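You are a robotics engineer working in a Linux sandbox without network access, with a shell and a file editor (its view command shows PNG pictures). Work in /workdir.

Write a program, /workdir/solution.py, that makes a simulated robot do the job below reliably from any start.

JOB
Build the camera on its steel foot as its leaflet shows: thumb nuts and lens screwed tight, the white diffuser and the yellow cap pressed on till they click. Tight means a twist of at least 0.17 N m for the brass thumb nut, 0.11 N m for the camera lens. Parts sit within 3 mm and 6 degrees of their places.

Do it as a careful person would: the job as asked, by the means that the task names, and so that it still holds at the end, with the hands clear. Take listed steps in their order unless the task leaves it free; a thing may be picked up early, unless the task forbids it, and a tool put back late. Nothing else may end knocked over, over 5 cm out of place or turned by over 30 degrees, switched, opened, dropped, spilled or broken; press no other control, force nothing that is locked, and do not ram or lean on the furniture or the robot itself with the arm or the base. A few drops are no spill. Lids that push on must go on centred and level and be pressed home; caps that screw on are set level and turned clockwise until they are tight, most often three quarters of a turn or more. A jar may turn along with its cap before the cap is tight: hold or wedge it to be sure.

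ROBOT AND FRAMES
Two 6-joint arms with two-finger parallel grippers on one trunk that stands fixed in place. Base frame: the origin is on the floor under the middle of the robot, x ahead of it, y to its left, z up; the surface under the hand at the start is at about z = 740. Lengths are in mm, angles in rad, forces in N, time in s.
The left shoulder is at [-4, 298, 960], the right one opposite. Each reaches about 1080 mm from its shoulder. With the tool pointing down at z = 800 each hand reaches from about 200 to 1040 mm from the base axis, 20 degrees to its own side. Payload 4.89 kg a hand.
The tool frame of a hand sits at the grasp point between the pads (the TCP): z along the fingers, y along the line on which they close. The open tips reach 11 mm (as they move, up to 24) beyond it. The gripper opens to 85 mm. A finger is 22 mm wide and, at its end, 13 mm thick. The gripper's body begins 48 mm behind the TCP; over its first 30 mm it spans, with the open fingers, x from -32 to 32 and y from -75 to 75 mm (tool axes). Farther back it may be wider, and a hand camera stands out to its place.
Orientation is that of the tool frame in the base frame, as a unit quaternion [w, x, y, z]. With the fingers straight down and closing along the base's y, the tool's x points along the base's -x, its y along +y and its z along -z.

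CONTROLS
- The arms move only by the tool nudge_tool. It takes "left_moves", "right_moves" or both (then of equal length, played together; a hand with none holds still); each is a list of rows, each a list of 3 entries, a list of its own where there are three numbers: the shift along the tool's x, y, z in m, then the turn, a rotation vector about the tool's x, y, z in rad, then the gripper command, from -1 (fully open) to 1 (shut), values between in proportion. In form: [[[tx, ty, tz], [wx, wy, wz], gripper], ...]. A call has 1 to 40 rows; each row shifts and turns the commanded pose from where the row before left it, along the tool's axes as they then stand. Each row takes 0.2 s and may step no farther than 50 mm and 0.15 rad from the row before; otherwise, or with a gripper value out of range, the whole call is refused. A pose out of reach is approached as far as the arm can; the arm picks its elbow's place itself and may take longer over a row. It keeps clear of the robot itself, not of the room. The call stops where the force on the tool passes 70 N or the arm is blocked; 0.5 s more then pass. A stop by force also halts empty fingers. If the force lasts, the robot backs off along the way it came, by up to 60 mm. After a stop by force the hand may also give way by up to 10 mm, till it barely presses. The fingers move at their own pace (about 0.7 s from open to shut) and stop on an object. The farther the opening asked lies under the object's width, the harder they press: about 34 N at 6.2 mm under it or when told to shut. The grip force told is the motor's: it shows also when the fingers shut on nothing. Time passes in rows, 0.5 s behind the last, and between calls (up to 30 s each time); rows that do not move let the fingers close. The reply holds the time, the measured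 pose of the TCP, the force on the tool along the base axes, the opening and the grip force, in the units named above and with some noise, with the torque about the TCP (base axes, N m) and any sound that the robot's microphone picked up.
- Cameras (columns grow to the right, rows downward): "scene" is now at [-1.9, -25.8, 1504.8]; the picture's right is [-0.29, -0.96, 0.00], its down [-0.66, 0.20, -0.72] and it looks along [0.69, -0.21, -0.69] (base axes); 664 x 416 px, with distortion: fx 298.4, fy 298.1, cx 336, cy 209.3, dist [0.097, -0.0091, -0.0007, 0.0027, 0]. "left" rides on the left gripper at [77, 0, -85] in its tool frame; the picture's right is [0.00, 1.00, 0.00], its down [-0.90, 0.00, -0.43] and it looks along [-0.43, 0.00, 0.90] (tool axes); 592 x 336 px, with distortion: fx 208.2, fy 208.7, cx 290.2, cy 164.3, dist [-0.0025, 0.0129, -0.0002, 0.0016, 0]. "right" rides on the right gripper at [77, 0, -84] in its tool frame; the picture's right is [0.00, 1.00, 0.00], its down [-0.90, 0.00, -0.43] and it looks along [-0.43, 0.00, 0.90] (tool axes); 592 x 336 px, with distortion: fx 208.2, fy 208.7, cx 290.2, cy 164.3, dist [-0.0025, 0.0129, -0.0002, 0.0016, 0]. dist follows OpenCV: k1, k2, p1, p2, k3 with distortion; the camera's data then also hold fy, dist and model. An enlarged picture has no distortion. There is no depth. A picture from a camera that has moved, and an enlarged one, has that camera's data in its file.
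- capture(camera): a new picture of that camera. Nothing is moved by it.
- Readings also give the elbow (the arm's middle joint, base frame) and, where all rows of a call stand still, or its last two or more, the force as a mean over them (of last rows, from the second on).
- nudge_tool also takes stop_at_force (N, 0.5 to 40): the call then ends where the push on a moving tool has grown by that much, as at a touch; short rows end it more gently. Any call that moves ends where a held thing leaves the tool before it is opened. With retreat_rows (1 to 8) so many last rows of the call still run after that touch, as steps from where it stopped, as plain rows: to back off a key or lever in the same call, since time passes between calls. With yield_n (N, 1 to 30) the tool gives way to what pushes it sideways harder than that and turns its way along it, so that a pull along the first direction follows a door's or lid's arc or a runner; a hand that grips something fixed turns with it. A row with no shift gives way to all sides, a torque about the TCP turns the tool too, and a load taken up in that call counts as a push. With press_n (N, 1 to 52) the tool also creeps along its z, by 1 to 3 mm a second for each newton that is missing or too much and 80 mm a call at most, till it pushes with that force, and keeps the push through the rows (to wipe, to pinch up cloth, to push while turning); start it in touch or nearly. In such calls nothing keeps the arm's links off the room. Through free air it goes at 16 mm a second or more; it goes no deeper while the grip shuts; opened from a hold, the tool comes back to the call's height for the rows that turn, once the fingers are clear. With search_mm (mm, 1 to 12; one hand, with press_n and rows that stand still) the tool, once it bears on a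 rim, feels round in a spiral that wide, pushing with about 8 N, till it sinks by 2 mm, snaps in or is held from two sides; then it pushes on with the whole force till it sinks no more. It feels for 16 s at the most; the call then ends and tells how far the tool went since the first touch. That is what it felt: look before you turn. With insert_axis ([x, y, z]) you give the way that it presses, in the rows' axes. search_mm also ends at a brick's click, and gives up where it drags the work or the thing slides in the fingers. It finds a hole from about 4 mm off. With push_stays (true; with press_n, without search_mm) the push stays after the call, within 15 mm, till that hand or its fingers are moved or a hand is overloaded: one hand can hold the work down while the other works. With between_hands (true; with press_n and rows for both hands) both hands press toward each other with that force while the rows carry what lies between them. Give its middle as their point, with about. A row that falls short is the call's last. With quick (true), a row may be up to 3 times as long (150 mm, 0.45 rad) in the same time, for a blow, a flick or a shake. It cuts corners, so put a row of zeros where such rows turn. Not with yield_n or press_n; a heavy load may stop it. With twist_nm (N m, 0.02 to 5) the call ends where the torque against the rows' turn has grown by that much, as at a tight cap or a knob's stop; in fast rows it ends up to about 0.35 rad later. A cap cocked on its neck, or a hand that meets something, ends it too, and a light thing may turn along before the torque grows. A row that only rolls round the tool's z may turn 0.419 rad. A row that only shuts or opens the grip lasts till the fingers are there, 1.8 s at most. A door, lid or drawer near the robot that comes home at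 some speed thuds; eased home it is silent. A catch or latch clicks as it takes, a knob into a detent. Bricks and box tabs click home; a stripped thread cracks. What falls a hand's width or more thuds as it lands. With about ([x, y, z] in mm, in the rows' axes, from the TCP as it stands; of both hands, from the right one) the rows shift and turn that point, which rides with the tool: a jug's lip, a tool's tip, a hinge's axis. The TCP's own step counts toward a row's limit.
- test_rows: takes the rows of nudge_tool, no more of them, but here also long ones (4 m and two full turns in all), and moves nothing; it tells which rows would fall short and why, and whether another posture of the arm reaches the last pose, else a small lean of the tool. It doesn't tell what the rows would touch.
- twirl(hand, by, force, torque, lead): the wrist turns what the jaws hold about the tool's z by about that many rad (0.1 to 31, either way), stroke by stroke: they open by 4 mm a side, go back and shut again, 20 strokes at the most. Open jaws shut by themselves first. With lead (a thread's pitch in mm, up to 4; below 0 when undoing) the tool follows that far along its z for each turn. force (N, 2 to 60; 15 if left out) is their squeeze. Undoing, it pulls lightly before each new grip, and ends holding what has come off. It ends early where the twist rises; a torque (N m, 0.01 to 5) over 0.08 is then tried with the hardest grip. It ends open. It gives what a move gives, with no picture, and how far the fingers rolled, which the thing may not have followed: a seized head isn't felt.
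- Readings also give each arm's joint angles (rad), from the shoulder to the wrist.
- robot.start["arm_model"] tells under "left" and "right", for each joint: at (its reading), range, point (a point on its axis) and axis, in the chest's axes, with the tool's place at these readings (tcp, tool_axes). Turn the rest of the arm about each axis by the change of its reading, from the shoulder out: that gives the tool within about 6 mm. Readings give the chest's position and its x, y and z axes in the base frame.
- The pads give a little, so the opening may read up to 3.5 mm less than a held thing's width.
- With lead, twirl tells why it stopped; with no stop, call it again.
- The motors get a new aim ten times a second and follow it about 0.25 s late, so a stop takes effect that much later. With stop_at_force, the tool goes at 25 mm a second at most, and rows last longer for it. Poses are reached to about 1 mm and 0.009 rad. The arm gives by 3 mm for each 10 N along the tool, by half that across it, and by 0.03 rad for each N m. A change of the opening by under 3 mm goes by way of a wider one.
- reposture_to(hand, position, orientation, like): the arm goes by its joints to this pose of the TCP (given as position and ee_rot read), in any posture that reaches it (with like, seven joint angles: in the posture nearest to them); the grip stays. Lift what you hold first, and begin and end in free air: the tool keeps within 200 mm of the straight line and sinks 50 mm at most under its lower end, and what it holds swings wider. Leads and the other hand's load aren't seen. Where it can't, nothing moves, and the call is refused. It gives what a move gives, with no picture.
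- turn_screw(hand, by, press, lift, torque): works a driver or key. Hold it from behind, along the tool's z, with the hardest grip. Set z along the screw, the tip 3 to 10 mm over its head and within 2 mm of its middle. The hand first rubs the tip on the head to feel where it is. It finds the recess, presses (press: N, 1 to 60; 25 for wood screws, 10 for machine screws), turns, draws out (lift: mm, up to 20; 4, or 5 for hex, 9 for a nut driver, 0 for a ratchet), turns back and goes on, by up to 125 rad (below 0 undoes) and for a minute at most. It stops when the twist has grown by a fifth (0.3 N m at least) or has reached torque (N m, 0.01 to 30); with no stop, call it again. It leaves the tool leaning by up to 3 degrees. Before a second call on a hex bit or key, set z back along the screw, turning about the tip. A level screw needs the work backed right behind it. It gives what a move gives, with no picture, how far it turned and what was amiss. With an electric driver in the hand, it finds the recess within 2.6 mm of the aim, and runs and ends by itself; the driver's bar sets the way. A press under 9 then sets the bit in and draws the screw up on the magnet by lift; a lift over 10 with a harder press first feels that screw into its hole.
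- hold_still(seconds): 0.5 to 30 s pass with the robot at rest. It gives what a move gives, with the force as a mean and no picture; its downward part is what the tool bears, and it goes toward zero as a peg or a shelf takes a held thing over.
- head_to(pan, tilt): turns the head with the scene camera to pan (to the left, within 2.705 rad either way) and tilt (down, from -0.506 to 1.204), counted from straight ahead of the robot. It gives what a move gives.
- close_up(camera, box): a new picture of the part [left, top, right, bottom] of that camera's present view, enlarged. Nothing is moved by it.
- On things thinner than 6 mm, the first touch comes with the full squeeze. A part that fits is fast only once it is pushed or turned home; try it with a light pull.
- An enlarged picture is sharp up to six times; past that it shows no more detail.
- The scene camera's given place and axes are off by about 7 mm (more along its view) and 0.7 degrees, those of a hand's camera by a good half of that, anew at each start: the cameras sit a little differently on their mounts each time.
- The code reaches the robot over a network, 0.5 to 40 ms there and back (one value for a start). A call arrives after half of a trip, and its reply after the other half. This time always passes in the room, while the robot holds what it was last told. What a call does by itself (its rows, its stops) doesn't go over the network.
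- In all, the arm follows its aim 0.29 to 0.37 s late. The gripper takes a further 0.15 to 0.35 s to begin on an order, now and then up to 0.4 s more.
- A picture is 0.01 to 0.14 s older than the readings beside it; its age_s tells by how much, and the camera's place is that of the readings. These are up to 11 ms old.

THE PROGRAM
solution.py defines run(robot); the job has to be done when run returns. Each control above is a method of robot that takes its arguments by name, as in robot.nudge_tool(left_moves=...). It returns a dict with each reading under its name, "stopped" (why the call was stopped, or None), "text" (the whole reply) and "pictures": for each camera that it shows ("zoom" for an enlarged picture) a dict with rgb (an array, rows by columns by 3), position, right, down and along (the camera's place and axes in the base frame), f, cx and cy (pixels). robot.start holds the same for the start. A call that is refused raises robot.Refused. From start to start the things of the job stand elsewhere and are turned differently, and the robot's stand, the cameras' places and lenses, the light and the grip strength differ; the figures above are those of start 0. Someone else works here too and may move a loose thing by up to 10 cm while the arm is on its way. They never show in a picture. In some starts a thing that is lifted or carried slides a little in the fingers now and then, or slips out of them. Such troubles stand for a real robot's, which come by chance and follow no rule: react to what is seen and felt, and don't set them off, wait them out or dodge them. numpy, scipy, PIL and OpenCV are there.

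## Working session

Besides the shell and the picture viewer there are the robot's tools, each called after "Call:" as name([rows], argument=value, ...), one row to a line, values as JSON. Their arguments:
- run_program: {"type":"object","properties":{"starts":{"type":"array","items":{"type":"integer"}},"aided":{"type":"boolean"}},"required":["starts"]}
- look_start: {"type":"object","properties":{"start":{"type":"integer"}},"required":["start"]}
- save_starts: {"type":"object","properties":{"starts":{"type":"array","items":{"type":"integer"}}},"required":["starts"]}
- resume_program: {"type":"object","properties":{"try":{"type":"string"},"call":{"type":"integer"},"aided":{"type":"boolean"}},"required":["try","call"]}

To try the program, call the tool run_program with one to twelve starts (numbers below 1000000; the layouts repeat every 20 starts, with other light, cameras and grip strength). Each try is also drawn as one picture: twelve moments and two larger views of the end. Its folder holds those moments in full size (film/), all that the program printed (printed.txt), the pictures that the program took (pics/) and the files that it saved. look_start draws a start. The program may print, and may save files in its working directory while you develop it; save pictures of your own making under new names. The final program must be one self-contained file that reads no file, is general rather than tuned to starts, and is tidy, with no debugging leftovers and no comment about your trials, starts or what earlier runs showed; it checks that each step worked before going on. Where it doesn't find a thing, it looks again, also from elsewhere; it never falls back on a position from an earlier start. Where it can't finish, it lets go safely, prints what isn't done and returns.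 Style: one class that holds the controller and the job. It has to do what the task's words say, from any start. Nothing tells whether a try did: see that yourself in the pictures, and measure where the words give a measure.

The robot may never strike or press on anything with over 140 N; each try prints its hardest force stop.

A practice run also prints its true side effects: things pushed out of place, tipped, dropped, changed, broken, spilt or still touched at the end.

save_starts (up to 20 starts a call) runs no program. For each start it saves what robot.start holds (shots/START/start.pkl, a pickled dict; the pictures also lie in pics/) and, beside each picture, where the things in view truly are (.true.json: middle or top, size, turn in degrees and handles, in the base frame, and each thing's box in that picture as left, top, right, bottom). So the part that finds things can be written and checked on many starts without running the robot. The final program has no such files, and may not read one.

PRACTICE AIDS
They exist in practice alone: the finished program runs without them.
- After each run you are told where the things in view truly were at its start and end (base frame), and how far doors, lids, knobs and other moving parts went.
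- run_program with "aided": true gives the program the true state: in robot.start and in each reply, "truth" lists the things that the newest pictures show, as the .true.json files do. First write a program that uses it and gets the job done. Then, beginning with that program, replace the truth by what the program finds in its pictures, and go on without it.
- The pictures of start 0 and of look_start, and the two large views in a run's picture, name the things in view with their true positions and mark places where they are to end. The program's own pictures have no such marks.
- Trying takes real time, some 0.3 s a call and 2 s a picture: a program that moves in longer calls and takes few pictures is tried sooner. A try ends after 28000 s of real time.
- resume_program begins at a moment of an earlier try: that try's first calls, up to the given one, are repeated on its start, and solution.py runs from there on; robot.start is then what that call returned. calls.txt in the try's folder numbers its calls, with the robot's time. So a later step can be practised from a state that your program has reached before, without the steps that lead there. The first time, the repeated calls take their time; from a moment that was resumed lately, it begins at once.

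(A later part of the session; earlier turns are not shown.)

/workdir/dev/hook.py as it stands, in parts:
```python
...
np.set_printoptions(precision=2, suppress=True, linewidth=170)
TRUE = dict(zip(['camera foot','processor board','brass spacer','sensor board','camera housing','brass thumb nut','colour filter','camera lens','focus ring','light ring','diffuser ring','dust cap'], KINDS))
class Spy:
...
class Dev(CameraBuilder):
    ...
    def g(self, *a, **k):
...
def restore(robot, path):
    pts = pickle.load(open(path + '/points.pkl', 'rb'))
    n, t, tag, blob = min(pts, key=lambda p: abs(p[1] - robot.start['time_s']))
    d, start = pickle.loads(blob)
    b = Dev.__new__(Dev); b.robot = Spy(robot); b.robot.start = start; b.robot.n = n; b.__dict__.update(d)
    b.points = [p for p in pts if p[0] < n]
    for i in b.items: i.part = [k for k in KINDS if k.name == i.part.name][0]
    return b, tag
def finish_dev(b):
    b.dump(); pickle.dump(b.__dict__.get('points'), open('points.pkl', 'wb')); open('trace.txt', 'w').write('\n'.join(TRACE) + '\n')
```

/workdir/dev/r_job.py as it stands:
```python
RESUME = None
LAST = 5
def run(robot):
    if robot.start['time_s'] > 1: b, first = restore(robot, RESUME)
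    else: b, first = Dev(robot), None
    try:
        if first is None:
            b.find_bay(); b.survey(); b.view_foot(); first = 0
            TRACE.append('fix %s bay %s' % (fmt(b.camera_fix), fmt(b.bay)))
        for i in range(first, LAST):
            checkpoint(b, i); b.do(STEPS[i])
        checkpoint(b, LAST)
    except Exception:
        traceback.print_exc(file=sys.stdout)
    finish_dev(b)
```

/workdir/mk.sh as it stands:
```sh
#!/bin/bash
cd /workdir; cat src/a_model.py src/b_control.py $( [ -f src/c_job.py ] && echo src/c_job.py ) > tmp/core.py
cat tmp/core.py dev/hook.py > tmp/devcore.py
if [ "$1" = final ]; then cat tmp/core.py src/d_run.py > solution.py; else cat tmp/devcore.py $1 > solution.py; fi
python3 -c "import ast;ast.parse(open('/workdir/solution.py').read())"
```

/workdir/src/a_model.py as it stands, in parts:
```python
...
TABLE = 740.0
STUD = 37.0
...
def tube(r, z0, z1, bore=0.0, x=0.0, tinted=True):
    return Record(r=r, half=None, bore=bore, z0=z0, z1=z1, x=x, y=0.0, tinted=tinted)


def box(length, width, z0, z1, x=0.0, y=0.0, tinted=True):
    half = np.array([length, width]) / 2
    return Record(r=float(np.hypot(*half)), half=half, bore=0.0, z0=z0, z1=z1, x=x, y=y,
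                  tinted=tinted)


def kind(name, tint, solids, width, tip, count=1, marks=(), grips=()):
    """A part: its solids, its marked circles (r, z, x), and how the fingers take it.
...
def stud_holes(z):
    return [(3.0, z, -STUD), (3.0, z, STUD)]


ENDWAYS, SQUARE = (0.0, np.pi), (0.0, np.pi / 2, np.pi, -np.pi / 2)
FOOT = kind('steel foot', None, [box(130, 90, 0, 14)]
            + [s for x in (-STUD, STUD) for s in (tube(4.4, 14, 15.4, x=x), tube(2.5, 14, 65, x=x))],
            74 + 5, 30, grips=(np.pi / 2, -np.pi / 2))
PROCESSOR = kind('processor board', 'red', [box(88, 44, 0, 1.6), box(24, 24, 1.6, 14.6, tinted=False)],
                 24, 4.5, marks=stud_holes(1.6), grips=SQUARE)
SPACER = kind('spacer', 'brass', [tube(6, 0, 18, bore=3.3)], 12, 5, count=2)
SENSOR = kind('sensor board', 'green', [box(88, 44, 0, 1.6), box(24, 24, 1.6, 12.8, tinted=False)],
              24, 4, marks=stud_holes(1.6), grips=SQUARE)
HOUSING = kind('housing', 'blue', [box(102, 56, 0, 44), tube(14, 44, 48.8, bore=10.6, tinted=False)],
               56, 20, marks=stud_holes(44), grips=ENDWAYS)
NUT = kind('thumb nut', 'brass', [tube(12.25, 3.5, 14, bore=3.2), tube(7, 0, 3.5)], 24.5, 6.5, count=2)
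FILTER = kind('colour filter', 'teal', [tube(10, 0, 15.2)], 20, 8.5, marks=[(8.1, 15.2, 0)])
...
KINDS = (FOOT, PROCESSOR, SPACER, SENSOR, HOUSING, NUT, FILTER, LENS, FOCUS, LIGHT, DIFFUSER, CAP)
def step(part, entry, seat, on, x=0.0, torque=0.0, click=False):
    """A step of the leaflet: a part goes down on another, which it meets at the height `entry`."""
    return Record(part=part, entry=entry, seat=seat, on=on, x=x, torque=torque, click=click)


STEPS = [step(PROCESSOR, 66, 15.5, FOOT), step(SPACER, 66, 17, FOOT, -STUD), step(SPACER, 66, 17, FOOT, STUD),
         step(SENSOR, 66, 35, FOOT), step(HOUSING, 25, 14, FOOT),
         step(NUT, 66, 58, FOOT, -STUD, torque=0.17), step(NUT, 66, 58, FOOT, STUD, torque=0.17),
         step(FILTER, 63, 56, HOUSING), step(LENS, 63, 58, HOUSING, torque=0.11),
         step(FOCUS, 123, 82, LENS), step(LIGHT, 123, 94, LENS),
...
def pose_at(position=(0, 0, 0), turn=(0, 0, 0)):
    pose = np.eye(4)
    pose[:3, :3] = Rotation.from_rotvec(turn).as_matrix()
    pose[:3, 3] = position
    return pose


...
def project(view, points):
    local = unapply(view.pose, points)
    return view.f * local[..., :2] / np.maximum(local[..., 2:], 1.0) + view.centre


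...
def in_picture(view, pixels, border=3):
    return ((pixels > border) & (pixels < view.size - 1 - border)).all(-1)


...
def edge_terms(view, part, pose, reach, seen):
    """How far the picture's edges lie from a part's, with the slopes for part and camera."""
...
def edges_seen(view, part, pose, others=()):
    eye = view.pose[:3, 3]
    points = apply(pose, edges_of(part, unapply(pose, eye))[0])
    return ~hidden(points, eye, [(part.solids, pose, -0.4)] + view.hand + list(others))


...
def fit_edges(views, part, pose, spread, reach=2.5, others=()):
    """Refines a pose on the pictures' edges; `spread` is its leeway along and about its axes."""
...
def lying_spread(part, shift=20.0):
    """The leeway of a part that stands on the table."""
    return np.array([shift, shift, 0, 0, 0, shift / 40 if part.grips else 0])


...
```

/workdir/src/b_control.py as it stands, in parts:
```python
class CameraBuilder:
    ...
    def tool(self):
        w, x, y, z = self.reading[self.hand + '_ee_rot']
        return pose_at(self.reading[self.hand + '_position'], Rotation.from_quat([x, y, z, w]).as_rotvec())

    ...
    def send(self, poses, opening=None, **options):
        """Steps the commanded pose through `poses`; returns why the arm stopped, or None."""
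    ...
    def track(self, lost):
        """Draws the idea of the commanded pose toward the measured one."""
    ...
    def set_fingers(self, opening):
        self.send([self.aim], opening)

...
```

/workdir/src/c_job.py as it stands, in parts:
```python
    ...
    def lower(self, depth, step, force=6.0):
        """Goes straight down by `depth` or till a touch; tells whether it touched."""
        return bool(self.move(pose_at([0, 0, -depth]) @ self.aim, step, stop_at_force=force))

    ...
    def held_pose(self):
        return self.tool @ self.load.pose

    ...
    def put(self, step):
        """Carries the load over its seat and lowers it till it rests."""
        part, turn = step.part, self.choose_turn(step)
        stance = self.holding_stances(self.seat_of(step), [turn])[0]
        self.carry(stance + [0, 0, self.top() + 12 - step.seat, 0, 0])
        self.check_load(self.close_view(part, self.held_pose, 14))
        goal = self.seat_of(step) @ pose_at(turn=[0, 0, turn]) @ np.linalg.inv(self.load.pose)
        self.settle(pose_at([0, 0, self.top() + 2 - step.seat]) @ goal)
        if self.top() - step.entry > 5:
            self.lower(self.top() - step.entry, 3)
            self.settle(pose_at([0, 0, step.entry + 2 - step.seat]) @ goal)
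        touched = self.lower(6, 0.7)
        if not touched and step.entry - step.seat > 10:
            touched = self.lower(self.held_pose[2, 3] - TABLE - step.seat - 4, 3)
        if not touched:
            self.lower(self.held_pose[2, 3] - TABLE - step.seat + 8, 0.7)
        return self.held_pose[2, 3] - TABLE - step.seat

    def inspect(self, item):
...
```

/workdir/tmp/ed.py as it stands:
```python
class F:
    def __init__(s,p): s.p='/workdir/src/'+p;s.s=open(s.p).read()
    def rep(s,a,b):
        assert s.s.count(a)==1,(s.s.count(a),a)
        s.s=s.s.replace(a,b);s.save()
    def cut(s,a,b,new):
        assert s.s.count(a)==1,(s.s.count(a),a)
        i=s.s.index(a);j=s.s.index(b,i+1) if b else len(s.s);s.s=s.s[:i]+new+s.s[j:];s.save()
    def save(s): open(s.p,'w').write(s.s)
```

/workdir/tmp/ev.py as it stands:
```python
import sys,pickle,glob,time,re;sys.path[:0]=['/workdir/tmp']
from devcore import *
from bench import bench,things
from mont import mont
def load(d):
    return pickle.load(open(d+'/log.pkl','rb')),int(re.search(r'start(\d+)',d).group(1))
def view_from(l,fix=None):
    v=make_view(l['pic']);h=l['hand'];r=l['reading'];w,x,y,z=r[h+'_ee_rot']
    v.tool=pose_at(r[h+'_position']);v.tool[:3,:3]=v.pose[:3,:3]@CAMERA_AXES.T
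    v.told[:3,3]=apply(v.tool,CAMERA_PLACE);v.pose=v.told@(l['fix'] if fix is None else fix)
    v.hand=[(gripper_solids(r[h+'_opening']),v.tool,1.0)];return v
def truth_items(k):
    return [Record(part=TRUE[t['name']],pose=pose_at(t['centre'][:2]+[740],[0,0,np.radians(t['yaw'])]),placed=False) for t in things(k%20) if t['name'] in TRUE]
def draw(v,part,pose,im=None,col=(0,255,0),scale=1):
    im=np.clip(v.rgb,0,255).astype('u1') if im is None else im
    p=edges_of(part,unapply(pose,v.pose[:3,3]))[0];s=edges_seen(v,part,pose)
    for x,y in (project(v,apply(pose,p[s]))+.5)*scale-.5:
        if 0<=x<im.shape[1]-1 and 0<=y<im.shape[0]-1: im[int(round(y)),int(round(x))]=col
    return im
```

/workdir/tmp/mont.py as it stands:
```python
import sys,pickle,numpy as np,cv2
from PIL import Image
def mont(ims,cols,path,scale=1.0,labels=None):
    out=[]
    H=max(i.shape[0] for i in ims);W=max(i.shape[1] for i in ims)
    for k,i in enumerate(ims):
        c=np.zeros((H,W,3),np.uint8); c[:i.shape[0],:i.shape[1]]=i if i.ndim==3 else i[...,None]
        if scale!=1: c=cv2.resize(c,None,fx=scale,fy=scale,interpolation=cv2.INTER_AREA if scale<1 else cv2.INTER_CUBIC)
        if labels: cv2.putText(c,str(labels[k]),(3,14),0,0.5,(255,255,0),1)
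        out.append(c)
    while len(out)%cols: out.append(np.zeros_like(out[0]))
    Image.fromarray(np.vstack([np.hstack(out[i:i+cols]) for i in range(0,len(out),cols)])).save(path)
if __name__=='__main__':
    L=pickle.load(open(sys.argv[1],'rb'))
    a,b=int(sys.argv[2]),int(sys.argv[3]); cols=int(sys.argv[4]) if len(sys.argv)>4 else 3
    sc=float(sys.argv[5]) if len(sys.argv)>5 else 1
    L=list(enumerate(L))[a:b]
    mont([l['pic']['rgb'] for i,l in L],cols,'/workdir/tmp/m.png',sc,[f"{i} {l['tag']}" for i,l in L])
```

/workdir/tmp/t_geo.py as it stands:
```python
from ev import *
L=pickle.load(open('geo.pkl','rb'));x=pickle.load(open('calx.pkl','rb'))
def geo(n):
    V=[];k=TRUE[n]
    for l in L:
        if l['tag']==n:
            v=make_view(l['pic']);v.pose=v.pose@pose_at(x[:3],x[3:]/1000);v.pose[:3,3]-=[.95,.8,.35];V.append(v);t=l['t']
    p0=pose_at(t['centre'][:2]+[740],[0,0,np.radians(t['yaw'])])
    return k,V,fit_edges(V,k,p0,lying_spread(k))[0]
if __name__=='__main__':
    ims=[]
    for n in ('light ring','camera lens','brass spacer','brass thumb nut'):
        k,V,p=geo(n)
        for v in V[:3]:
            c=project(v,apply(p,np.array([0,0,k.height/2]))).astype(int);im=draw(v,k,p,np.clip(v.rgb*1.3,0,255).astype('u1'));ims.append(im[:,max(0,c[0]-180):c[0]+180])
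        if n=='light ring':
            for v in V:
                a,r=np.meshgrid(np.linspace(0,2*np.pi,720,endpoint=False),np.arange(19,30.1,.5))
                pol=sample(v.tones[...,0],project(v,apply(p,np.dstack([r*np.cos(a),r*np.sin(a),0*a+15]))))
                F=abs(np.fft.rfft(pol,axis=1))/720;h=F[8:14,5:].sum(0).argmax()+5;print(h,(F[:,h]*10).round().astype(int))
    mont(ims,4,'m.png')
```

```bash
cd /workdir; cat > tmp/calls.py <<'EOF'
import sys,pickle,glob
d=sorted(glob.glob('/workdir/runs/*'+sys.argv[1]+'*'))[-1];C=pickle.load(open(d+'/calls.pkl','rb'))
for n,name,k,r in C:
    if int(sys.argv[2])<=n<=int(sys.argv[3]):
        print(n,name,{a:(b if 'moves' not in a else (len(b),b[0])) for a,b in k.items()});print('   ',r.get('text','').replace('\n',' | ')[:int(sys.argv[4]) if len(sys.argv)>4 else 900])
EOF
python3 tmp/calls.py 009 158 159 1500
cat > tmp/ov.py <<'EOF'
"""overlay: run a b [cols]"""
from ev import *
d=sorted(glob.glob('/workdir/runs/*'+sys.argv[1]+'*'))[-1];L,k=load(d);ims=[];lab=[]
idx=[int(a) for a in sys.argv[2].split(',')] if ':' not in sys.argv[2] else range(*map(int,sys.argv[2].split(':')))
for i in idx:
    if i>=len(L): break
    l=L[i];v=view_from(l);im=np.clip(v.rgb*min(1.8,120/np.median(v.rgb)),0,255).astype('u1')
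    if len(sys.argv)<=5:
      for ki,pose,placed in (L[i+1] if i+1<len(L) and not l['load'] else l)['items']:
        if (not l['load'] or ki!=l['load'][0] or placed) and in_picture(v,project(v,pose[:3,3]),-200): draw(v,KINDS[ki],pose,im)
      if l['load']: draw(v,KINDS[l['load'][0]],v.tool@l['load'][1],im,(255,0,255))
    ims.append(im);lab.append(f"{i} {l['tag']}")
mont(ims,int(sys.argv[3]) if len(sys.argv)>3 else 3,'/workdir/tmp/m.png',float(sys.argv[4]) if len(sys.argv)>4 else 1,lab)
EOF
cd tmp; python3 ov.py 009 18,19,22,23,32,33,35,36,37 3 0.9
```

```text
158 nudge_tool {'left_moves': (18, [[9e-07, 1e-06, 0.0006888], [-0.0, 0.0, 0.0], 1.0]), 'stop_at_force': 6.0}
    time_s: 297.4 | left_position: [586.2, 391.5, 796.5] | left_ee_rot: [0.0, 0.687, 0.727, -0.001] | left_force: [0.0, -0.1, -1.6] | left_wrist_torque: [-0.01, -0.01, 0.0] | left_opening: 56.0 | left_grip_force: 26.8 | left_joint angles: [-0.204, 0.414, 0.0, 2.072, 2.484, 1.569, -1.719] | left_elbow: [227.5, 448.4, 1347.3] | right_position: [306.5, -131.1, 1099.1] | right_ee_rot: [0.0, 0.0, 1.0, 0.0] | right_force: [-0.3, 0.5, -0.7] | right_wrist_torque: [0.01, 0.02, -0.01] | right_opening: 85.1 | right_grip_force: 0.0 | right_joint angles: [0.504, -0.326, 0.0, 1.951, 1.625, 1.571, 0.504] | right_elbow: [-61.8, -479.6, 1363.0] | left joints allow a turn about the tool's z of: [1.222, -4.712] | chest position: [0.2, 0.1, 960.0] | chest axes: [[1.0, 0.0, -0.0001], [0.0, 1.0, -0.0001], [0.0001, 0.0001, 1.0]] | head pan, tilt: [0.405, 0.773] | stopped in row 4 (left hand): the force on the tool changed by as much as was asked; the commanded pose now lies on the row's line, as far along as the tool got
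159 nudge_tool {'left_moves': (1, [[0.0, 0.0, -0.0], [0.0, 0.0, 0.0], -0.5294117647058822])}
    time_s: 298.7 | left_position: [586.2, 391.4, 796.6] | left_ee_rot: [0.0, 0.688, 0.726, -0.001] | left_force: [0.2, -0.5, 0.5] | left_mean force: [-0.11, -0.06, -0.57] | left_wrist_torque: [0.0, -0.02, -0.02] | left_opening: 65.8 | left_grip_force: 0.0 | left_joint angles: [-0.204, 0.414, 0.0, 2.072, 2.484, 1.569, -1.719] | left_elbow: [227.5, 448.4, 1347.3] | right_position: [306.4, -131.2, 1099.1] | right_ee_rot: [0.0, 0.0, 1.0, 0.0] | right_force: [0.0, 0.0, 0.7] | right_mean force: [0.18, 0.2, -0.04] | right_wrist_torque: [-0.01, -0.01, 0.0] | right_opening: 85.1 | right_grip_force: 0.2 | right_joint angles: [0.504, -0.326, 0.0, 1.951, 1.625, 1.571, 0.504] | right_elbow: [-61.8, -479.6, 1363.0] | left joints allow a turn about the tool's z of: [1.222, -4.712] | chest position: [0.1, 0.1, 960.0] | chest axes: [[1.0, 0.0, 0.0], [0.0, 1.0, 0.0], [0.0, 0.0, 1.0]] | head pan, tilt: [0.405, 0.773]
```

View /workdir/tmp/m.png

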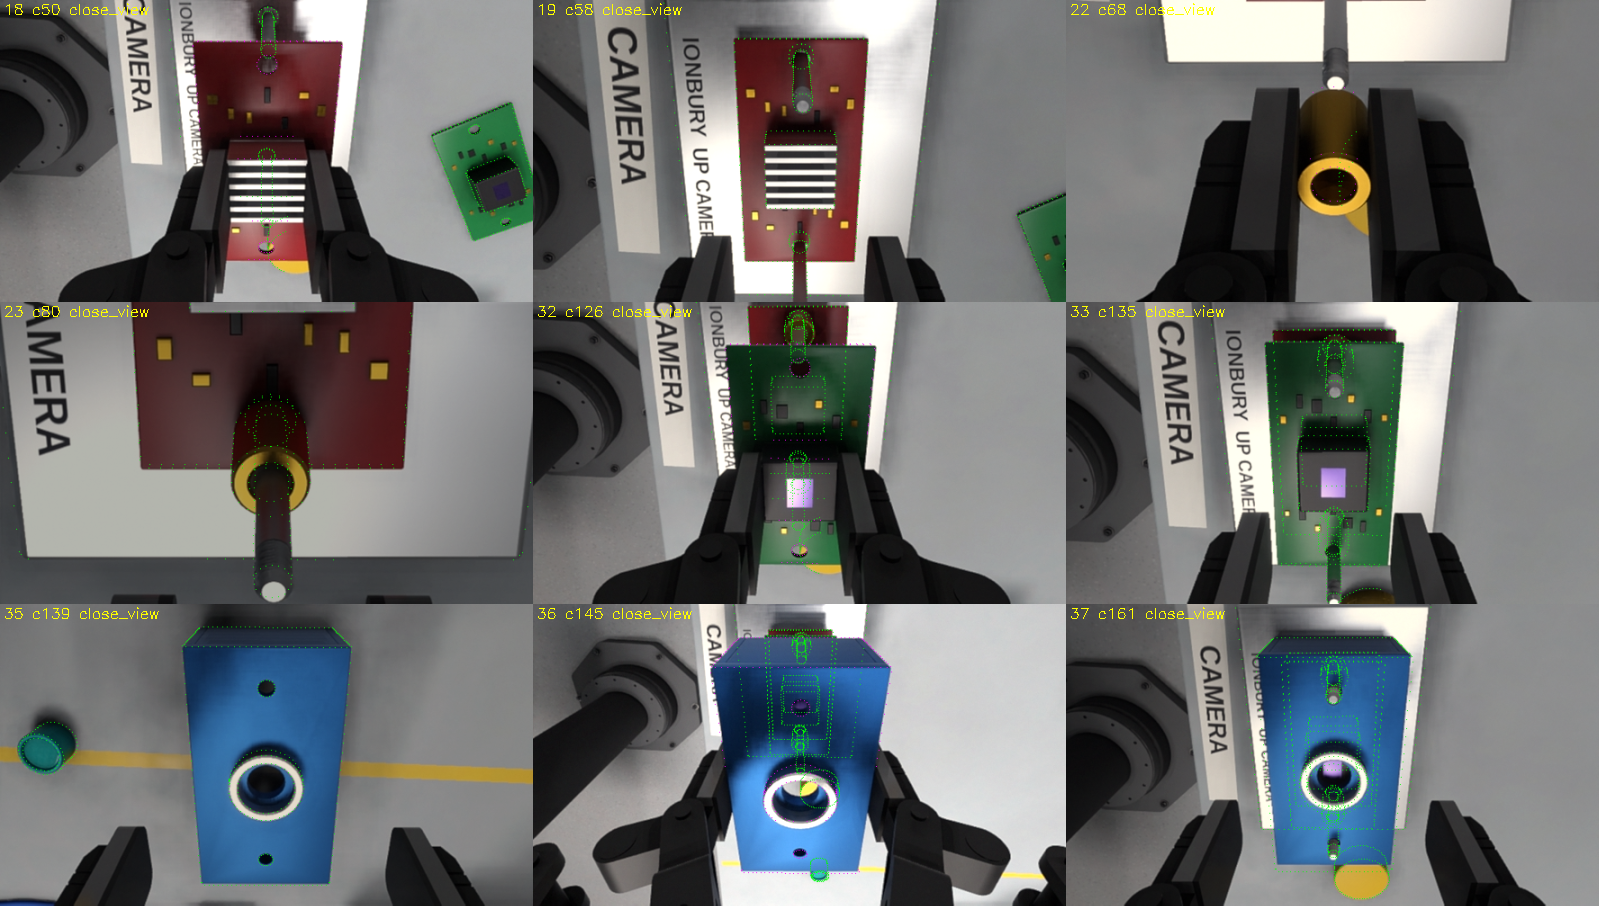

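```bash
cd /workdir/tmp; cat > t_dim.py <<'EOF'
from t_geo import *
import copy
def views_for(n):
    k,V,p=geo(n);return k,[(V,p,lying_spread(k))]
def cost(part,groups):
    c=0;sh=[]
    for V,p,sp in groups:
        p2,s=fit_edges(V,part,p,sp,1.2);sh.append(s)
        for v in V:
            t=edge_terms(v,part,p2,1.2,edges_seen(v,part,p2));c+=(t.weight*t.clear*np.exp(-(t.off/.3)**2)).sum()/t.weight.sum()
    return c/sum(len(g[0]) for g in groups)
def tune(make,x,groups,steps=(.6,.3,.15)):
    x=np.array(x,float);best=cost(make(*x),groups);print('start',round(best,3))
    for st in steps:
        for rep in range(2):
            for i in range(len(x)):
                for sg in (1,-1):
                    y=x.copy();y[i]+=sg*st;c=cost(make(*y),groups)
                    if c>best+.001: best,x=c,y;break
    print(x,round(best,3));return x
Lr,_=load('/workdir/runs/009_start13')
def runview(i,ki):
    l=Lr[i];v=view_from(l);p=min((p for k,p,_ in Lr[i+1]['items'] if k==ki),key=lambda p:np.linalg.norm(project(v,p[:3,3])-v.size/2));return ([v],p,lying_spread(KINDS[ki]))
if sys.argv[1]=='h':
    k,G=views_for('camera housing');G+=[runview(35,4)]
    tune(lambda l,w,h,r,m,b,hr:kind('h','blue',[box(l,w,0,h),tube(r,h,m,bore=b,tinted=False)],56,20,marks=[(hr,h,-37),(hr,h,37)],grips=ENDWAYS),[102,56,44,14,48.8,10.6,3],G)
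else:
    k,G=views_for('camera foot');G+=[([view_from(Lr[i]) for i in (11,12,13)],[p for k,p,_ in Lr[14]['items'] if k==0][0],lying_spread(FOOT))]
    tune(lambda l,w,h,r,m,t,sr:kind('f',None,[box(l,w,0,h)]+[s for x in (-37,37) for s in (tube(r,h,m,x=x),tube(sr,h,t,x=x))],56,20,marks=[(1.5,66,-37),(1.5,66,37)],grips=ENDWAYS),[130,90,14,4.4,16.5,64.5,2.5],G,(.5,.2))
EOF
export OMP_NUM_THREADS=1 OPENBLAS_NUM_THREADS=1; python3 t_dim.py h > h.txt & python3 t_dim.py f; wait; cat h.txt; python3 ov.py 009 11,12,13 3
```

```text
start 0.426
[130.4  88.6  13.3   4.6  16.5  65.3   2.5] 0.513
start 0.598
[102.15  55.85  43.1   14.    48.5   10.6    2.85] 0.718
```

View /workdir/tmp/m.png

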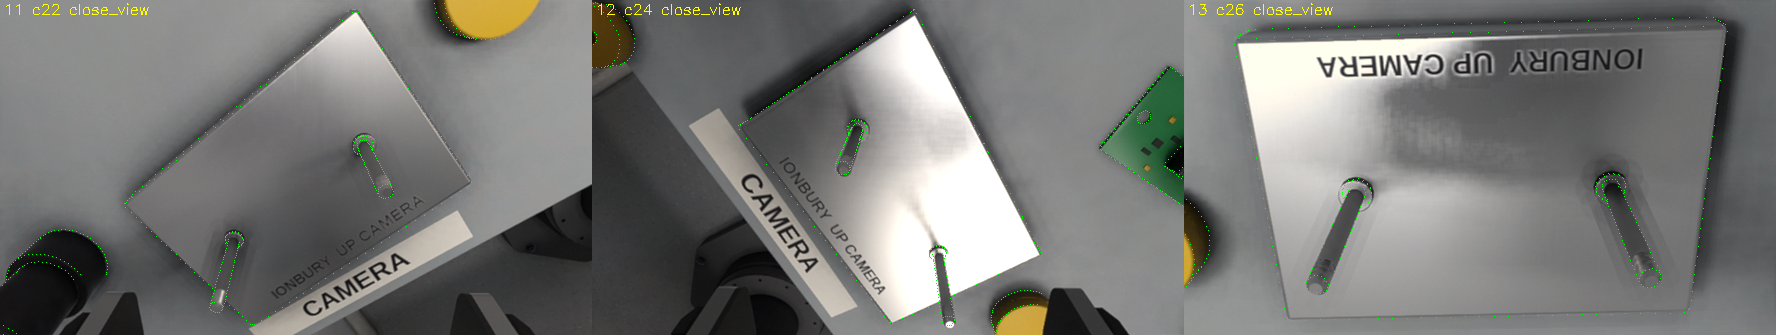

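```bash
cd /workdir/tmp; python3 - <<'EOF'
from ed import F
f=F('a_model.py')
f.rep("[box(130, 90, 0, 14)]","[box(129.8, 89.4, 0, 13.6)]")
f.rep("(tube(4.4, 14, 15.4, x=x), tube(2.5, 14, 65, x=x))","(tube(4.5, 14, 16.8, x=x), tube(2.5, 17, 65.3, x=x))")
f.rep("[box(102, 56, 0, 44), tube(14, 44, 48.8, bore=10.6, tinted=False)]","[box(102, 56, 0, 43.1), tube(14, 43, 48.6, bore=10.6, tinted=False)]")
f.rep("stud_holes(44)","stud_holes(43)")
f.cut("STEPS = [","         step(FILTER","""STEPS = [step(PROCESSOR, 66, 17, FOOT), step(SPACER, 66, 18.6, FOOT, -STUD), step(SPACER, 66, 18.6, FOOT, STUD),
         step(SENSOR, 66, 36.6, FOOT), step(HOUSING, 26, 14, FOOT),
         step(NUT, 66, 57, FOOT, -STUD, torque=0.17), step(NUT, 66, 57, FOOT, STUD, torque=0.17),
""")
f=F('c_job.py')
f.rep("""        return self.held_pose[2, 3] - TABLE - step.seat
""","""        for force in (8, 12):
            if self.held_pose[2, 3] - TABLE - step.seat > 0.8:
                self.lower(self.held_pose[2, 3] - TABLE - step.seat + 8, 0.5, force)
        return self.held_pose[2, 3] - TABLE - step.seat
""")
f.rep("""        pass
""","""        if step.torque:
            for _ in range(3):
                self.reading = self.robot.twirl(hand=self.hand, by=12.0, force=15, torque=1.5 * step.torque, lead=0.8)
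                print(self.reading['text'].split('head pan')[1], self.tool[:3, 3], self.gap, self.reading[self.hand + '_wrist_torque'])
                self.track(True)
                if self.reading['stopped']:
                    break
""")
EOF
cd ..; sed -i "s#^RESUME.*#RESUME = '/workdir/runs/009_start13'#; s/^LAST.*/LAST = 6/" dev/r_job.py; ./mk.sh dev/r_job.py; python3 -c "
import json;print([(t['name'],t['size']) for t in json.load(open('shots/2/pics/000_left.true.json'))['things']])"
```

```text
Traceback (most recent call last):
  File "<string>", line 2, in <module>
    import json;print([(t['name'],t['size']) for t in json.load(open('shots/2/pics/000_left.true.json'))['things']])
                                  ~^^^^^^^^
KeyError: 'size'
```

Call:
resume_program(try="009_start13", call=135, aided=true)

```text
start 13: the program ran to its end; ended at 498 s after 60 calls; force stops 0; side effects: none; picture: runs/010_start13/film.png
truly, at the start (base frame, mm): camera foot middle [586.0, 392.0, 773.0], turned -87.0 degrees; processor board middle [683.0, 593.0, 748.0], turned 3.0 degrees; brass spacer middle [667.0, 535.0, 749.0], turned -100.0 degrees; brass spacer middle [821.0, 312.0, 749.0], turned 141.0 degrees; sensor board middle [720.0, 339.0, 747.0], turned -59.0 degrees; camera housing middle [723.0, 169.0, 764.0], turned -87.0 degrees; colour filter middle [622.0, 163.0, 747.0], turned -86.0 degrees; focus ring middle [881.0, 564.0, 746.0], turned 177.0 degrees; light ring middle [793.0, 543.0, 750.0], turned -84.0 degrees; brass thumb nut middle [506.0, 512.0, 747.0], turned -35.0 degrees; brass thumb nut middle [719.0, 507.0, 747.0], turned 162.0 degrees; camera lens middle [618.0, 514.0, 772.0], turned -3.0 degrees; diffuser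 ring middle [841.0, 417.0, 744.0], turned -45.0 degrees; dust cap middle [611.0, 284.0, 746.0], turned 116.0 degrees; blue lead middle [610.0, 38.0, 743.0]; red lead middle [609.0, -42.0, 743.0]
truly, at the end (base frame, mm): camera foot middle [586.0, 392.0, 773.0], turned -87.0 degrees; processor board middle [586.0, 391.0, 765.0], turned 93.0 degrees; brass spacer middle [584.0, 428.0, 768.0], turned -153.0 degrees; brass spacer middle [587.0, 355.0, 768.0], turned 144.0 degrees; sensor board middle [585.0, 392.0, 784.0], turned -87.0 degrees; camera housing middle [586.0, 392.0, 778.0], turned -87.0 degrees; colour filter middle [622.0, 163.0, 747.0], turned -86.0 degrees; focus ring middle [881.0, 564.0, 746.0], turned 177.0 degrees; light ring middle [793.0, 543.0, 750.0], turned -84.0 degrees; brass thumb nut middle [506.0, 512.0, 747.0], turned -35.0 degrees; brass thumb nut middle [588.0, 355.0, 804.0], turned 110.0 degrees; camera lens middle [618.0, 514.0, 772.0], turned -3.0 degrees; diffuser ring middle [841.0, 417.0, 744.0], turned -45.0 degrees; dust cap middle [611.0, 284.0, 746.0], turned 116.0 degrees; blue lead middle [610.0, 38.0, 743.0]; blue plug middle [708.0, 55.0, 746.0], turned -90.0 degrees
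, tilt: [0.405, 0.773]
fingers rolled: 12.008
strokes: 5 [588.1 354.2 831. ] 35.6 [-0.03, 0.0, -0.04]
, tilt: [0.405, 0.773]
fingers rolled: 12.008
strokes: 6 [587.6 354.1 830.9] 35.6 [-0.03, 0.02, 0.03]
, tilt: [0.405, 0.773]
fingers rolled: 12.008
strokes: 5 [587.6 354.3 830.9] 35.6 [-0.02, -0.01, 0.02]
```

```bash
cd /workdir; cat $(ls -d runs/* | tail -1)/trace.txt | cut -c1-180
```

```text
== c135 t265 4
c135 choose_grasp(housing@<722.85 169.60 740.00|0.000 -0.000 1.612>,[0.00,3.14]) -> [[722.85 169.6  779.68   4.75   0.  ],True]
   share 0.94
c139 measure(housing@<722.85 169.60 740.00|0.000 -0.000 1.612>,[v1]) -> True now <722.87 169.33 740.00|0.000 -0.000 1.613>
c142 settle(<722.87 169.33 779.68|2.174 2.268 0.000>,0.60,3) -> None | F[0.7, 0.0, -0.3] T[-0.03, 0.01, 0.02] gap 70.0
c143 grip(housing@<722.87 169.33 740.00|0.000 -0.000 1.613>,[722.87 169.33 779.68   4.76   0.  ]) -> True | F[1.4, -0.9, 2.3] T[0.12, -0.01, 0.0] gap 55.9 held [723.33 169.35   0. 
c143 take(housing@<722.85 169.60 740.00|0.000 -0.000 1.612>) -> True
c143 choose_turn(step:housing) -> 0.00
c144 carry([585.94 391.41 857.5   -1.51   0.  ]) -> None | F[0.2, 0.1, -2.0] T[-0.01, 0.0, 0.08] gap 55.9 held [585.25 392.21  77.3 ]
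c145 check_load(v2) -> [<-0.65 0.06 -0.25|0.000 0.000 -0.006>,0.93]
c151 settle(<585.94 391.41 847.50|2.154 2.281 -0.003>) -> None | F[0.1, 0.2, -2.1] T[-0.03, -0.01, 0.03] gap 55.9 held [586.29 391.38  67.4 ]
c152 lower(39.30,3) -> False | F[0.0, -0.1, -1.5] T[0.03, -0.04, 0.0] gap 55.9 held [585.99 391.68  28.5 ]
c154 settle(<585.94 391.41 808.20|2.154 2.281 -0.003>) -> None | F[-0.1, 0.1, -1.2] T[-0.02, 0.01, -0.01] gap 55.9 held [585.75 392.02  27.6 ]
c155 lower(6,0.70) -> False | F[0.9, 0.8, -2.4] T[-0.06, 0.0, 0.01] gap 55.9 held [585.95 392.02  21.6 ]
c156 lower(3.60,3) -> False | F[0.3, 0.1, -1.0] T[0.02, 0.0, -0.01] gap 55.9 held [585.85 392.12  17.7 ]
c157 lower(11.70,0.70) -> True | F[0.0, -0.1, -0.8] T[0.06, -0.01, -0.05] gap 55.9 held [586.18 392.01  14.1 ] STOP stopped in row 11 (left hand): the force on the tool changed by 
c157 put(step:housing) -> 0.10
   share 0.95
c160 measure(housing@<586.18 392.01 754.10|0.000 0.000 1.627>,[v3]) -> True now <586.26 391.63 754.10|0.000 0.000 1.621>
c160 inspect(housing@<586.18 392.01 754.10|0.000 0.000 1.627>) -> True
c160 do(step:housing) -> None
== c160 t301 5
c160 choose_grasp(thumb nut@<719.45 507.04 740.00|-0.000 0.000 -0.000>,[0.00,3.14]) -> [[719.45 506.7  772.45  -1.57  -0.3 ],False]
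   share 0.97
c164 measure(thumb nut@<719.45 507.04 740.00|-0.000 0.000 -0.000>,[v5]) -> True now <719.26 506.96 740.00|0.000 0.000 -0.000>
c169 settle(<719.26 506.63 772.45|-2.060 -2.060 -0.311>,0.60,3) -> None | F[0.3, -0.5, 0.3] T[0.01, -0.02, 0.01] gap 38.4
c170 grip(thumb nut@<719.26 506.96 740.00|0.000 0.000 -0.000>,[719.26 506.63 772.45  -1.57  -0.3 ]) -> True | F[0.1, -0.2, -0.5] T[-0.01, 0.02, -0.01] gap 23.1 held [718.97 506.96 
c170 take(thumb nut@<719.45 507.04 740.00|-0.000 0.000 -0.000>) -> False
c172 carry([708.82 436.81 784.9    2.96  -0.3 ]) -> None | F[0.8, -0.7, -0.8] T[0.0, 0.02, -0.02] gap 23.1 held [709.2  436.18  11.3 ]
c173 lower(24,1.00,3) -> True | F[0.1, -1.0, 0.0] T[-0.02, -0.03, 0.02] gap 23.1 held [708.6  437.08  -0.3 ] STOP stopped in row 15 (left hand): the force on the tool changed by as
c175 set_aside() -> None
c175 choose_grasp(thumb nut@<708.60 437.08 739.70|-0.000 -0.000 -1.742>,[0.00,3.14]) -> [[708.6  437.08 769.96  -3.31   0.  ],True]
   share 0.94
c179 measure(thumb nut@<708.60 437.08 739.70|-0.000 -0.000 -1.742>,[v7]) -> True now <708.38 437.00 739.70|0.000 0.000 -1.742>
c182 settle(<708.38 437.00 769.96|3.130 -0.269 -0.000>,0.60,3) -> None | F[-0.2, -0.4, -0.1] T[0.01, 0.03, -0.03] gap 38.3
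c183 grip(thumb nut@<708.38 437.00 739.70|0.000 0.000 -1.742>,[708.38 437.   769.96  -3.31   0.  ]) -> True | F[-0.5, 0.1, 1.1] T[0.02, -0.02, 0.02] gap 23.3 held [708.3  436.56  -
c183 take(thumb nut@<708.60 437.08 739.70|-0.000 -0.000 -1.742>) -> True
c183 choose_turn(step:thumb nut) -> 2.09
c184 carry([587.97 355.11 847.4    2.16   0.  ]) -> None | F[-0.2, -0.6, -0.9] T[0.0, -0.03, 0.01] gap 23.3 held [587.98 355.68  78.2 ]
c185 check_load(v8) -> [<-0.10 -0.50 0.26|0.014 0.000 0.000>,0.93]
c186 settle(<587.97 355.11 837.40|-2.767 1.484 0.006>) -> None | F[-0.3, -0.4, 0.0] T[0.01, 0.02, 0.0] gap 23.3 held [588.18 355.08  66.8 ]
c187 lower(6,0.70) -> True | F[-1.0, -0.2, 0.3] T[-0.02, -0.02, 0.02] gap 23.3 held [588.38 354.68  61.5 ] STOP stopped in row 9 (left hand): the force on the tool changed by as mu
c188 lower(12.50,0.50,8) -> True | F[0.1, -0.2, 0.7] T[0.01, 0.0, 0.0] gap 23.3 held [588.38 354.68  61.5 ] STOP stopped in row 9 (left hand): the force on the tool changed by as m
c189 lower(12.50,0.50,12) -> True | F[0.6, 0.6, 0.9] T[-0.02, -0.04, 0.01] gap 23.3 held [588.38 354.68  61.5 ] STOP stopped in row 12 (left hand): the force on the tool changed by
c189 put(step:thumb nut) -> 4.50
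   share 0.65
c195 measure(thumb nut@<587.88 355.11 800.81|0.000 0.000 -0.844>,[v9]) -> True now <589.05 355.65 800.81|0.000 -0.000 -0.844>
c195 inspect(thumb nut@<587.88 355.11 800.81|0.000 0.000 -0.844>) -> True
c195 do(step:thumb nut) -> None
== c195 t498 6
```

```bash
cd /workdir; python3 - <<'EOF'
import pickle
L=pickle.load(open('runs/010_start13/log.pkl','rb'))
for t in L[-1]['truth']: print(t)
EOF
tail -8 runs/010_start13/calls.txt; ls runs/010_start13/film; python3 tmp/calls.py 010 190 190 1500; cd tmp; python3 ov.py 010 8,9 2
```

```text
{'name': 'camera foot', 'centre': [586.0, 392.0, 773.0], 'size': [130.0, 90.0, 66.0], 'yaw': -87.0, 'tilt': 0, 'foot_top_z': [740.0, 806.0]}
{'name': 'processor board', 'centre': [586.0, 391.0, 765.0], 'size': [88.0, 44.0, 15.0], 'yaw': 93.0, 'tilt': 0, 'foot_top_z': [757.0, 772.0]}
{'name': 'brass spacer', 'centre': [584.0, 428.0, 768.0], 'size': [12.0, 12.0, 18.0], 'yaw': -153.0, 'tilt': 0, 'foot_top_z': [759.0, 777.0]}
{'name': 'brass spacer', 'centre': [587.0, 355.0, 768.0], 'size': [12.0, 12.0, 18.0], 'yaw': 144.0, 'tilt': 0, 'foot_top_z': [759.0, 777.0]}
{'name': 'sensor board', 'centre': [585.0, 392.0, 784.0], 'size': [88.0, 44.0, 13.0], 'yaw': -87.0, 'tilt': 0, 'foot_top_z': [777.0, 790.0]}
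{'name': 'camera housing', 'centre': [586.0, 392.0, 778.0], 'size': [102.0, 56.0, 49.0], 'yaw': -87.0, 'tilt': 0, 'foot_top_z': [754.0, 803.0]}
{'name': 'colour filter', 'centre': [622.0, 163.0, 747.0], 'size': [20.0, 20.0, 15.0], 'yaw': -86.0, 'tilt': 0, 'foot_top_z': [740.0, 755.0]}
{'name': 'focus ring', 'centre': [881.0, 564.0, 746.0], 'size': [42.0, 42.0, 12.0], 'yaw': 177.0, 'tilt': 0, 'foot_top_z': [740.0, 752.0]}
{'name': 'light ring', 'centre': [793.0, 543.0, 750.0], 'size': [58.0, 58.0, 20.0], 'yaw': -84.0, 'tilt': 0, 'foot_top_z': [740.0, 760.0]}
{'name': 'brass thumb nut', 'centre': [506.0, 512.0, 747.0], 'size': [25.0, 25.0, 14.0], 'yaw': -35.0, 'tilt': 0, 'foot_top_z': [740.0, 754.0]}
{'name': 'brass thumb nut', 'centre': [588.0, 355.0, 804.0], 'size': [25.0, 25.0, 14.0], 'yaw': 110.0, 'tilt': 0, 'foot_top_z': [797.0, 811.0]}
{'name': 'camera lens', 'centre': [618.0, 514.0, 772.0], 'size': [38.0, 38.0, 65.0], 'yaw': -3.0, 'tilt': 0, 'foot_top_z': [740.0, 805.0]}
{'name': 'diffuser ring', 'centre': [841.0, 417.0, 744.0], 'size': [58.0, 58.0, 9.0], 'yaw': -45.0, 'tilt': 0, 'foot_top_z': [740.0, 749.0]}
{'name': 'dust cap', 'centre': [611.0, 284.0, 746.0], 'size': [37.0, 37.0, 13.0], 'yaw': 116.0, 'tilt': 0, 'foot_top_z': [740.0, 753.0]}
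{'name': 'blue lead', 'centre': [610.0, 38.0, 743.0], 'corners': [[552.0, 52.0, 742.0], [550.0, 28.0, 742.0], [680.0, 21.0, 746.0], [680.0, 55.0, 746.0]], 'top_z': 746.0}
{'name': 'blue plug', 'centre': [708.0, 55.0, 746.0], 'size': [13.0, 13.0, 58.0], 'yaw': -90.0, 'tilt': 90, 'foot_top_z': [740.0, 753.0]}
188 356.0 s nudge_tool
189 358.8 s nudge_tool
190 400.9 s twirl
191 453.1 s twirl
192 495.2 s twirl
193 497.1 s nudge_tool
194 498.1 s nudge_tool
195 498.1 s close_up
00_0s.png
01_25s.png
02_79s.png
03_101s.png
04_127s.png
05_153s.png
06_191s.png
07_224s.png
08_263s.png
09_310s.png
10_401s.png
11_498s.png
190 twirl {'hand': 'left', 'by': 12.0, 'force': 15, 'torque': 0.255, 'lead': 0.8}
    time_s: 400.9 | left_position: [588.1, 354.2, 831.0] | left_ee_rot: [-0.002, 0.204, 0.979, 0.008] | left_force: [-0.9, -0.9, -0.5] | left_mean force: [-0.11, 0.1, -0.06] | left_wrist_torque: [-0.03, 0.0, -0.04] | left_opening: 35.6 | left_grip_force: 0.0 | left_joint angles: [-0.122, 0.354, 0.0, 2.033, 2.389, 1.588, -0.532] | left_elbow: [209.8, 429.4, 1358.6] | right_position: [306.2, -131.1, 1099.3] | right_ee_rot: [0.0, 0.0, 1.0, 0.0] | right_force: [0.2, 0.4, 0.5] | right_mean force: [0.07, 0.19, 0.08] | right_wrist_torque: [0.0, -0.02, 0.01] | right_opening: 85.1 | right_grip_force: 0.1 | right_joint angles: [0.504, -0.326, 0.0, 1.951, 1.625, 1.571, 0.504] | right_elbow: [-65.6, -481.6, 1361.8] | chest position: [0.1, 0.1, 960.0] | chest axes: [[1.0, 0.0, 0.0], [0.0, 1.0, 0.0], [0.0, 0.0, 1.0]] | head pan, tilt: [0.405, 0.773] | fingers rolled: 12.008 | strokes: 5
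```

View /workdir/runs/010_start13/film.png

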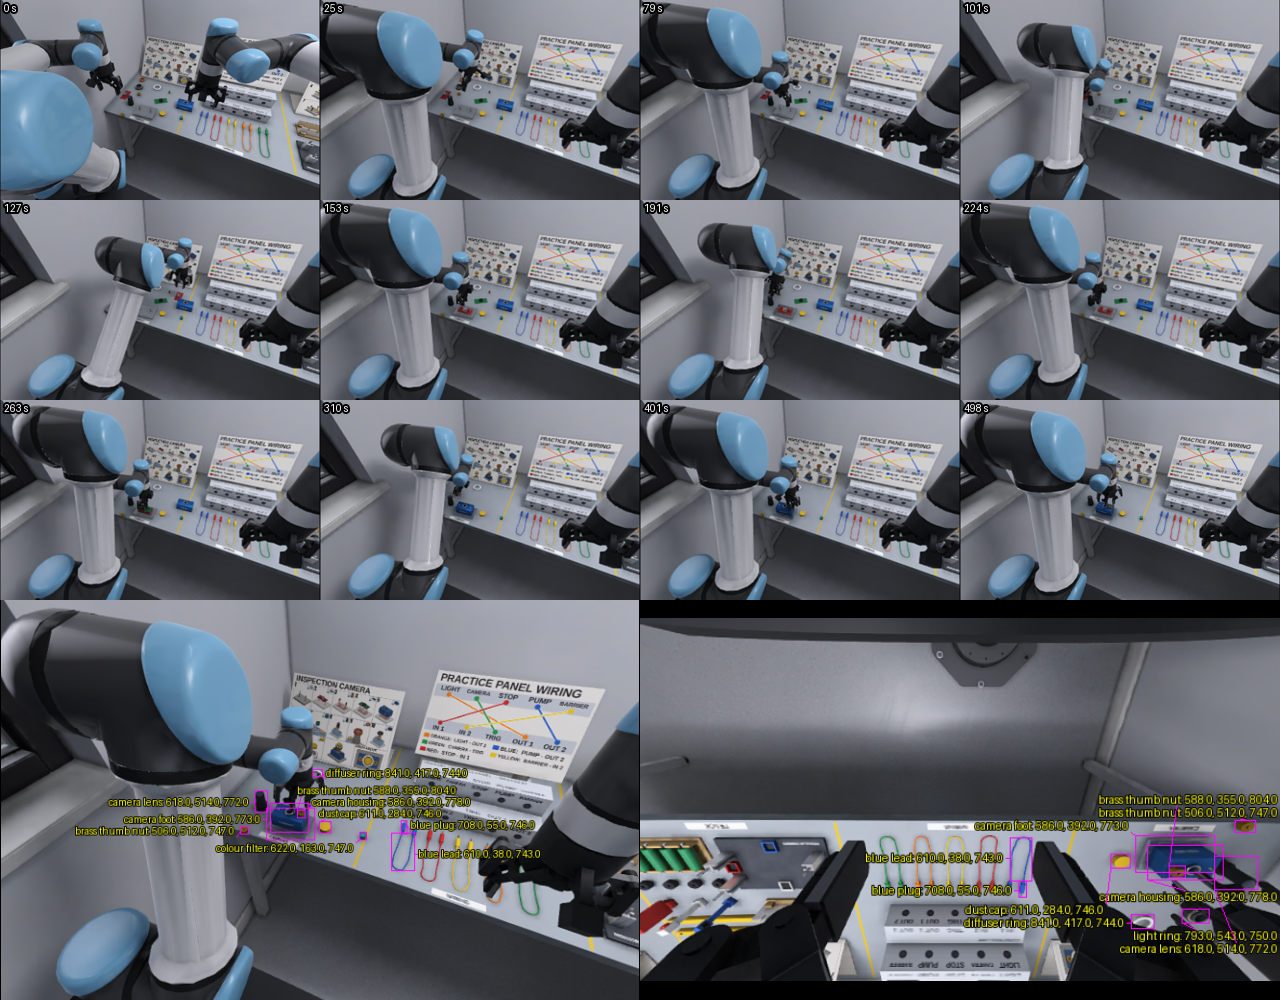

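```bash
cd /workdir; cat > dev/x1.py <<'EOF'
def show(b, tag, name='brass thumb nut'):
    R = b.reading; h = b.hand
    t = [t for t in b.robot.truth if t['name'] == name and t['centre'][2] > 780]
    print(tag, b.tool[:3, 3], 'F', R[h + '_force'], 'T', R[h + '_wrist_torque'], 'gap', b.gap, R[h + '_grip_force'], [(x['foot_top_z'], x['yaw'], x['tilt']) for x in t], (R['stopped'] or '')[:70], R['text'].split('head pan')[1][22:].replace('\n', '|')[:100])
def roll(b, by, step=0.3, **k):
    n = int(np.ceil(abs(by) / step))
    return b.send([b.aim @ pose_at(turn=[0, 0, by * i / n]) for i in range(1, n + 1)], **k)
def run(robot):
    b, _ = restore(robot, '/workdir/runs/010_start13')
    b.reading = robot.start; b.aim = b.tool; b.opening = 0
    print([k for k in robot.start])
    b.send([b.aim]); show(b, 'start')
    for stroke in range(4):
        lo, hi = sorted(b.reading['left joints allow a turn about the tool\'s z of']) if 'left joints allow a turn about the tool\'s z of' in b.reading else (-2, 2)
        for i in range(int((hi - 0.2) / 1.0)):
            stop = roll(b, 1.0, 0.2, press_n=5, twist_nm=0.25); show(b, 'roll')
            if stop: break
        if stop: break
        b.set_fingers(33); show(b, 'open'); roll(b, -4.5, 0.4); b.set_fingers(0); show(b, 'shut')
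    finish_dev(b)
EOF
./mk.sh dev/x1.py
```

```text
(no output)
```

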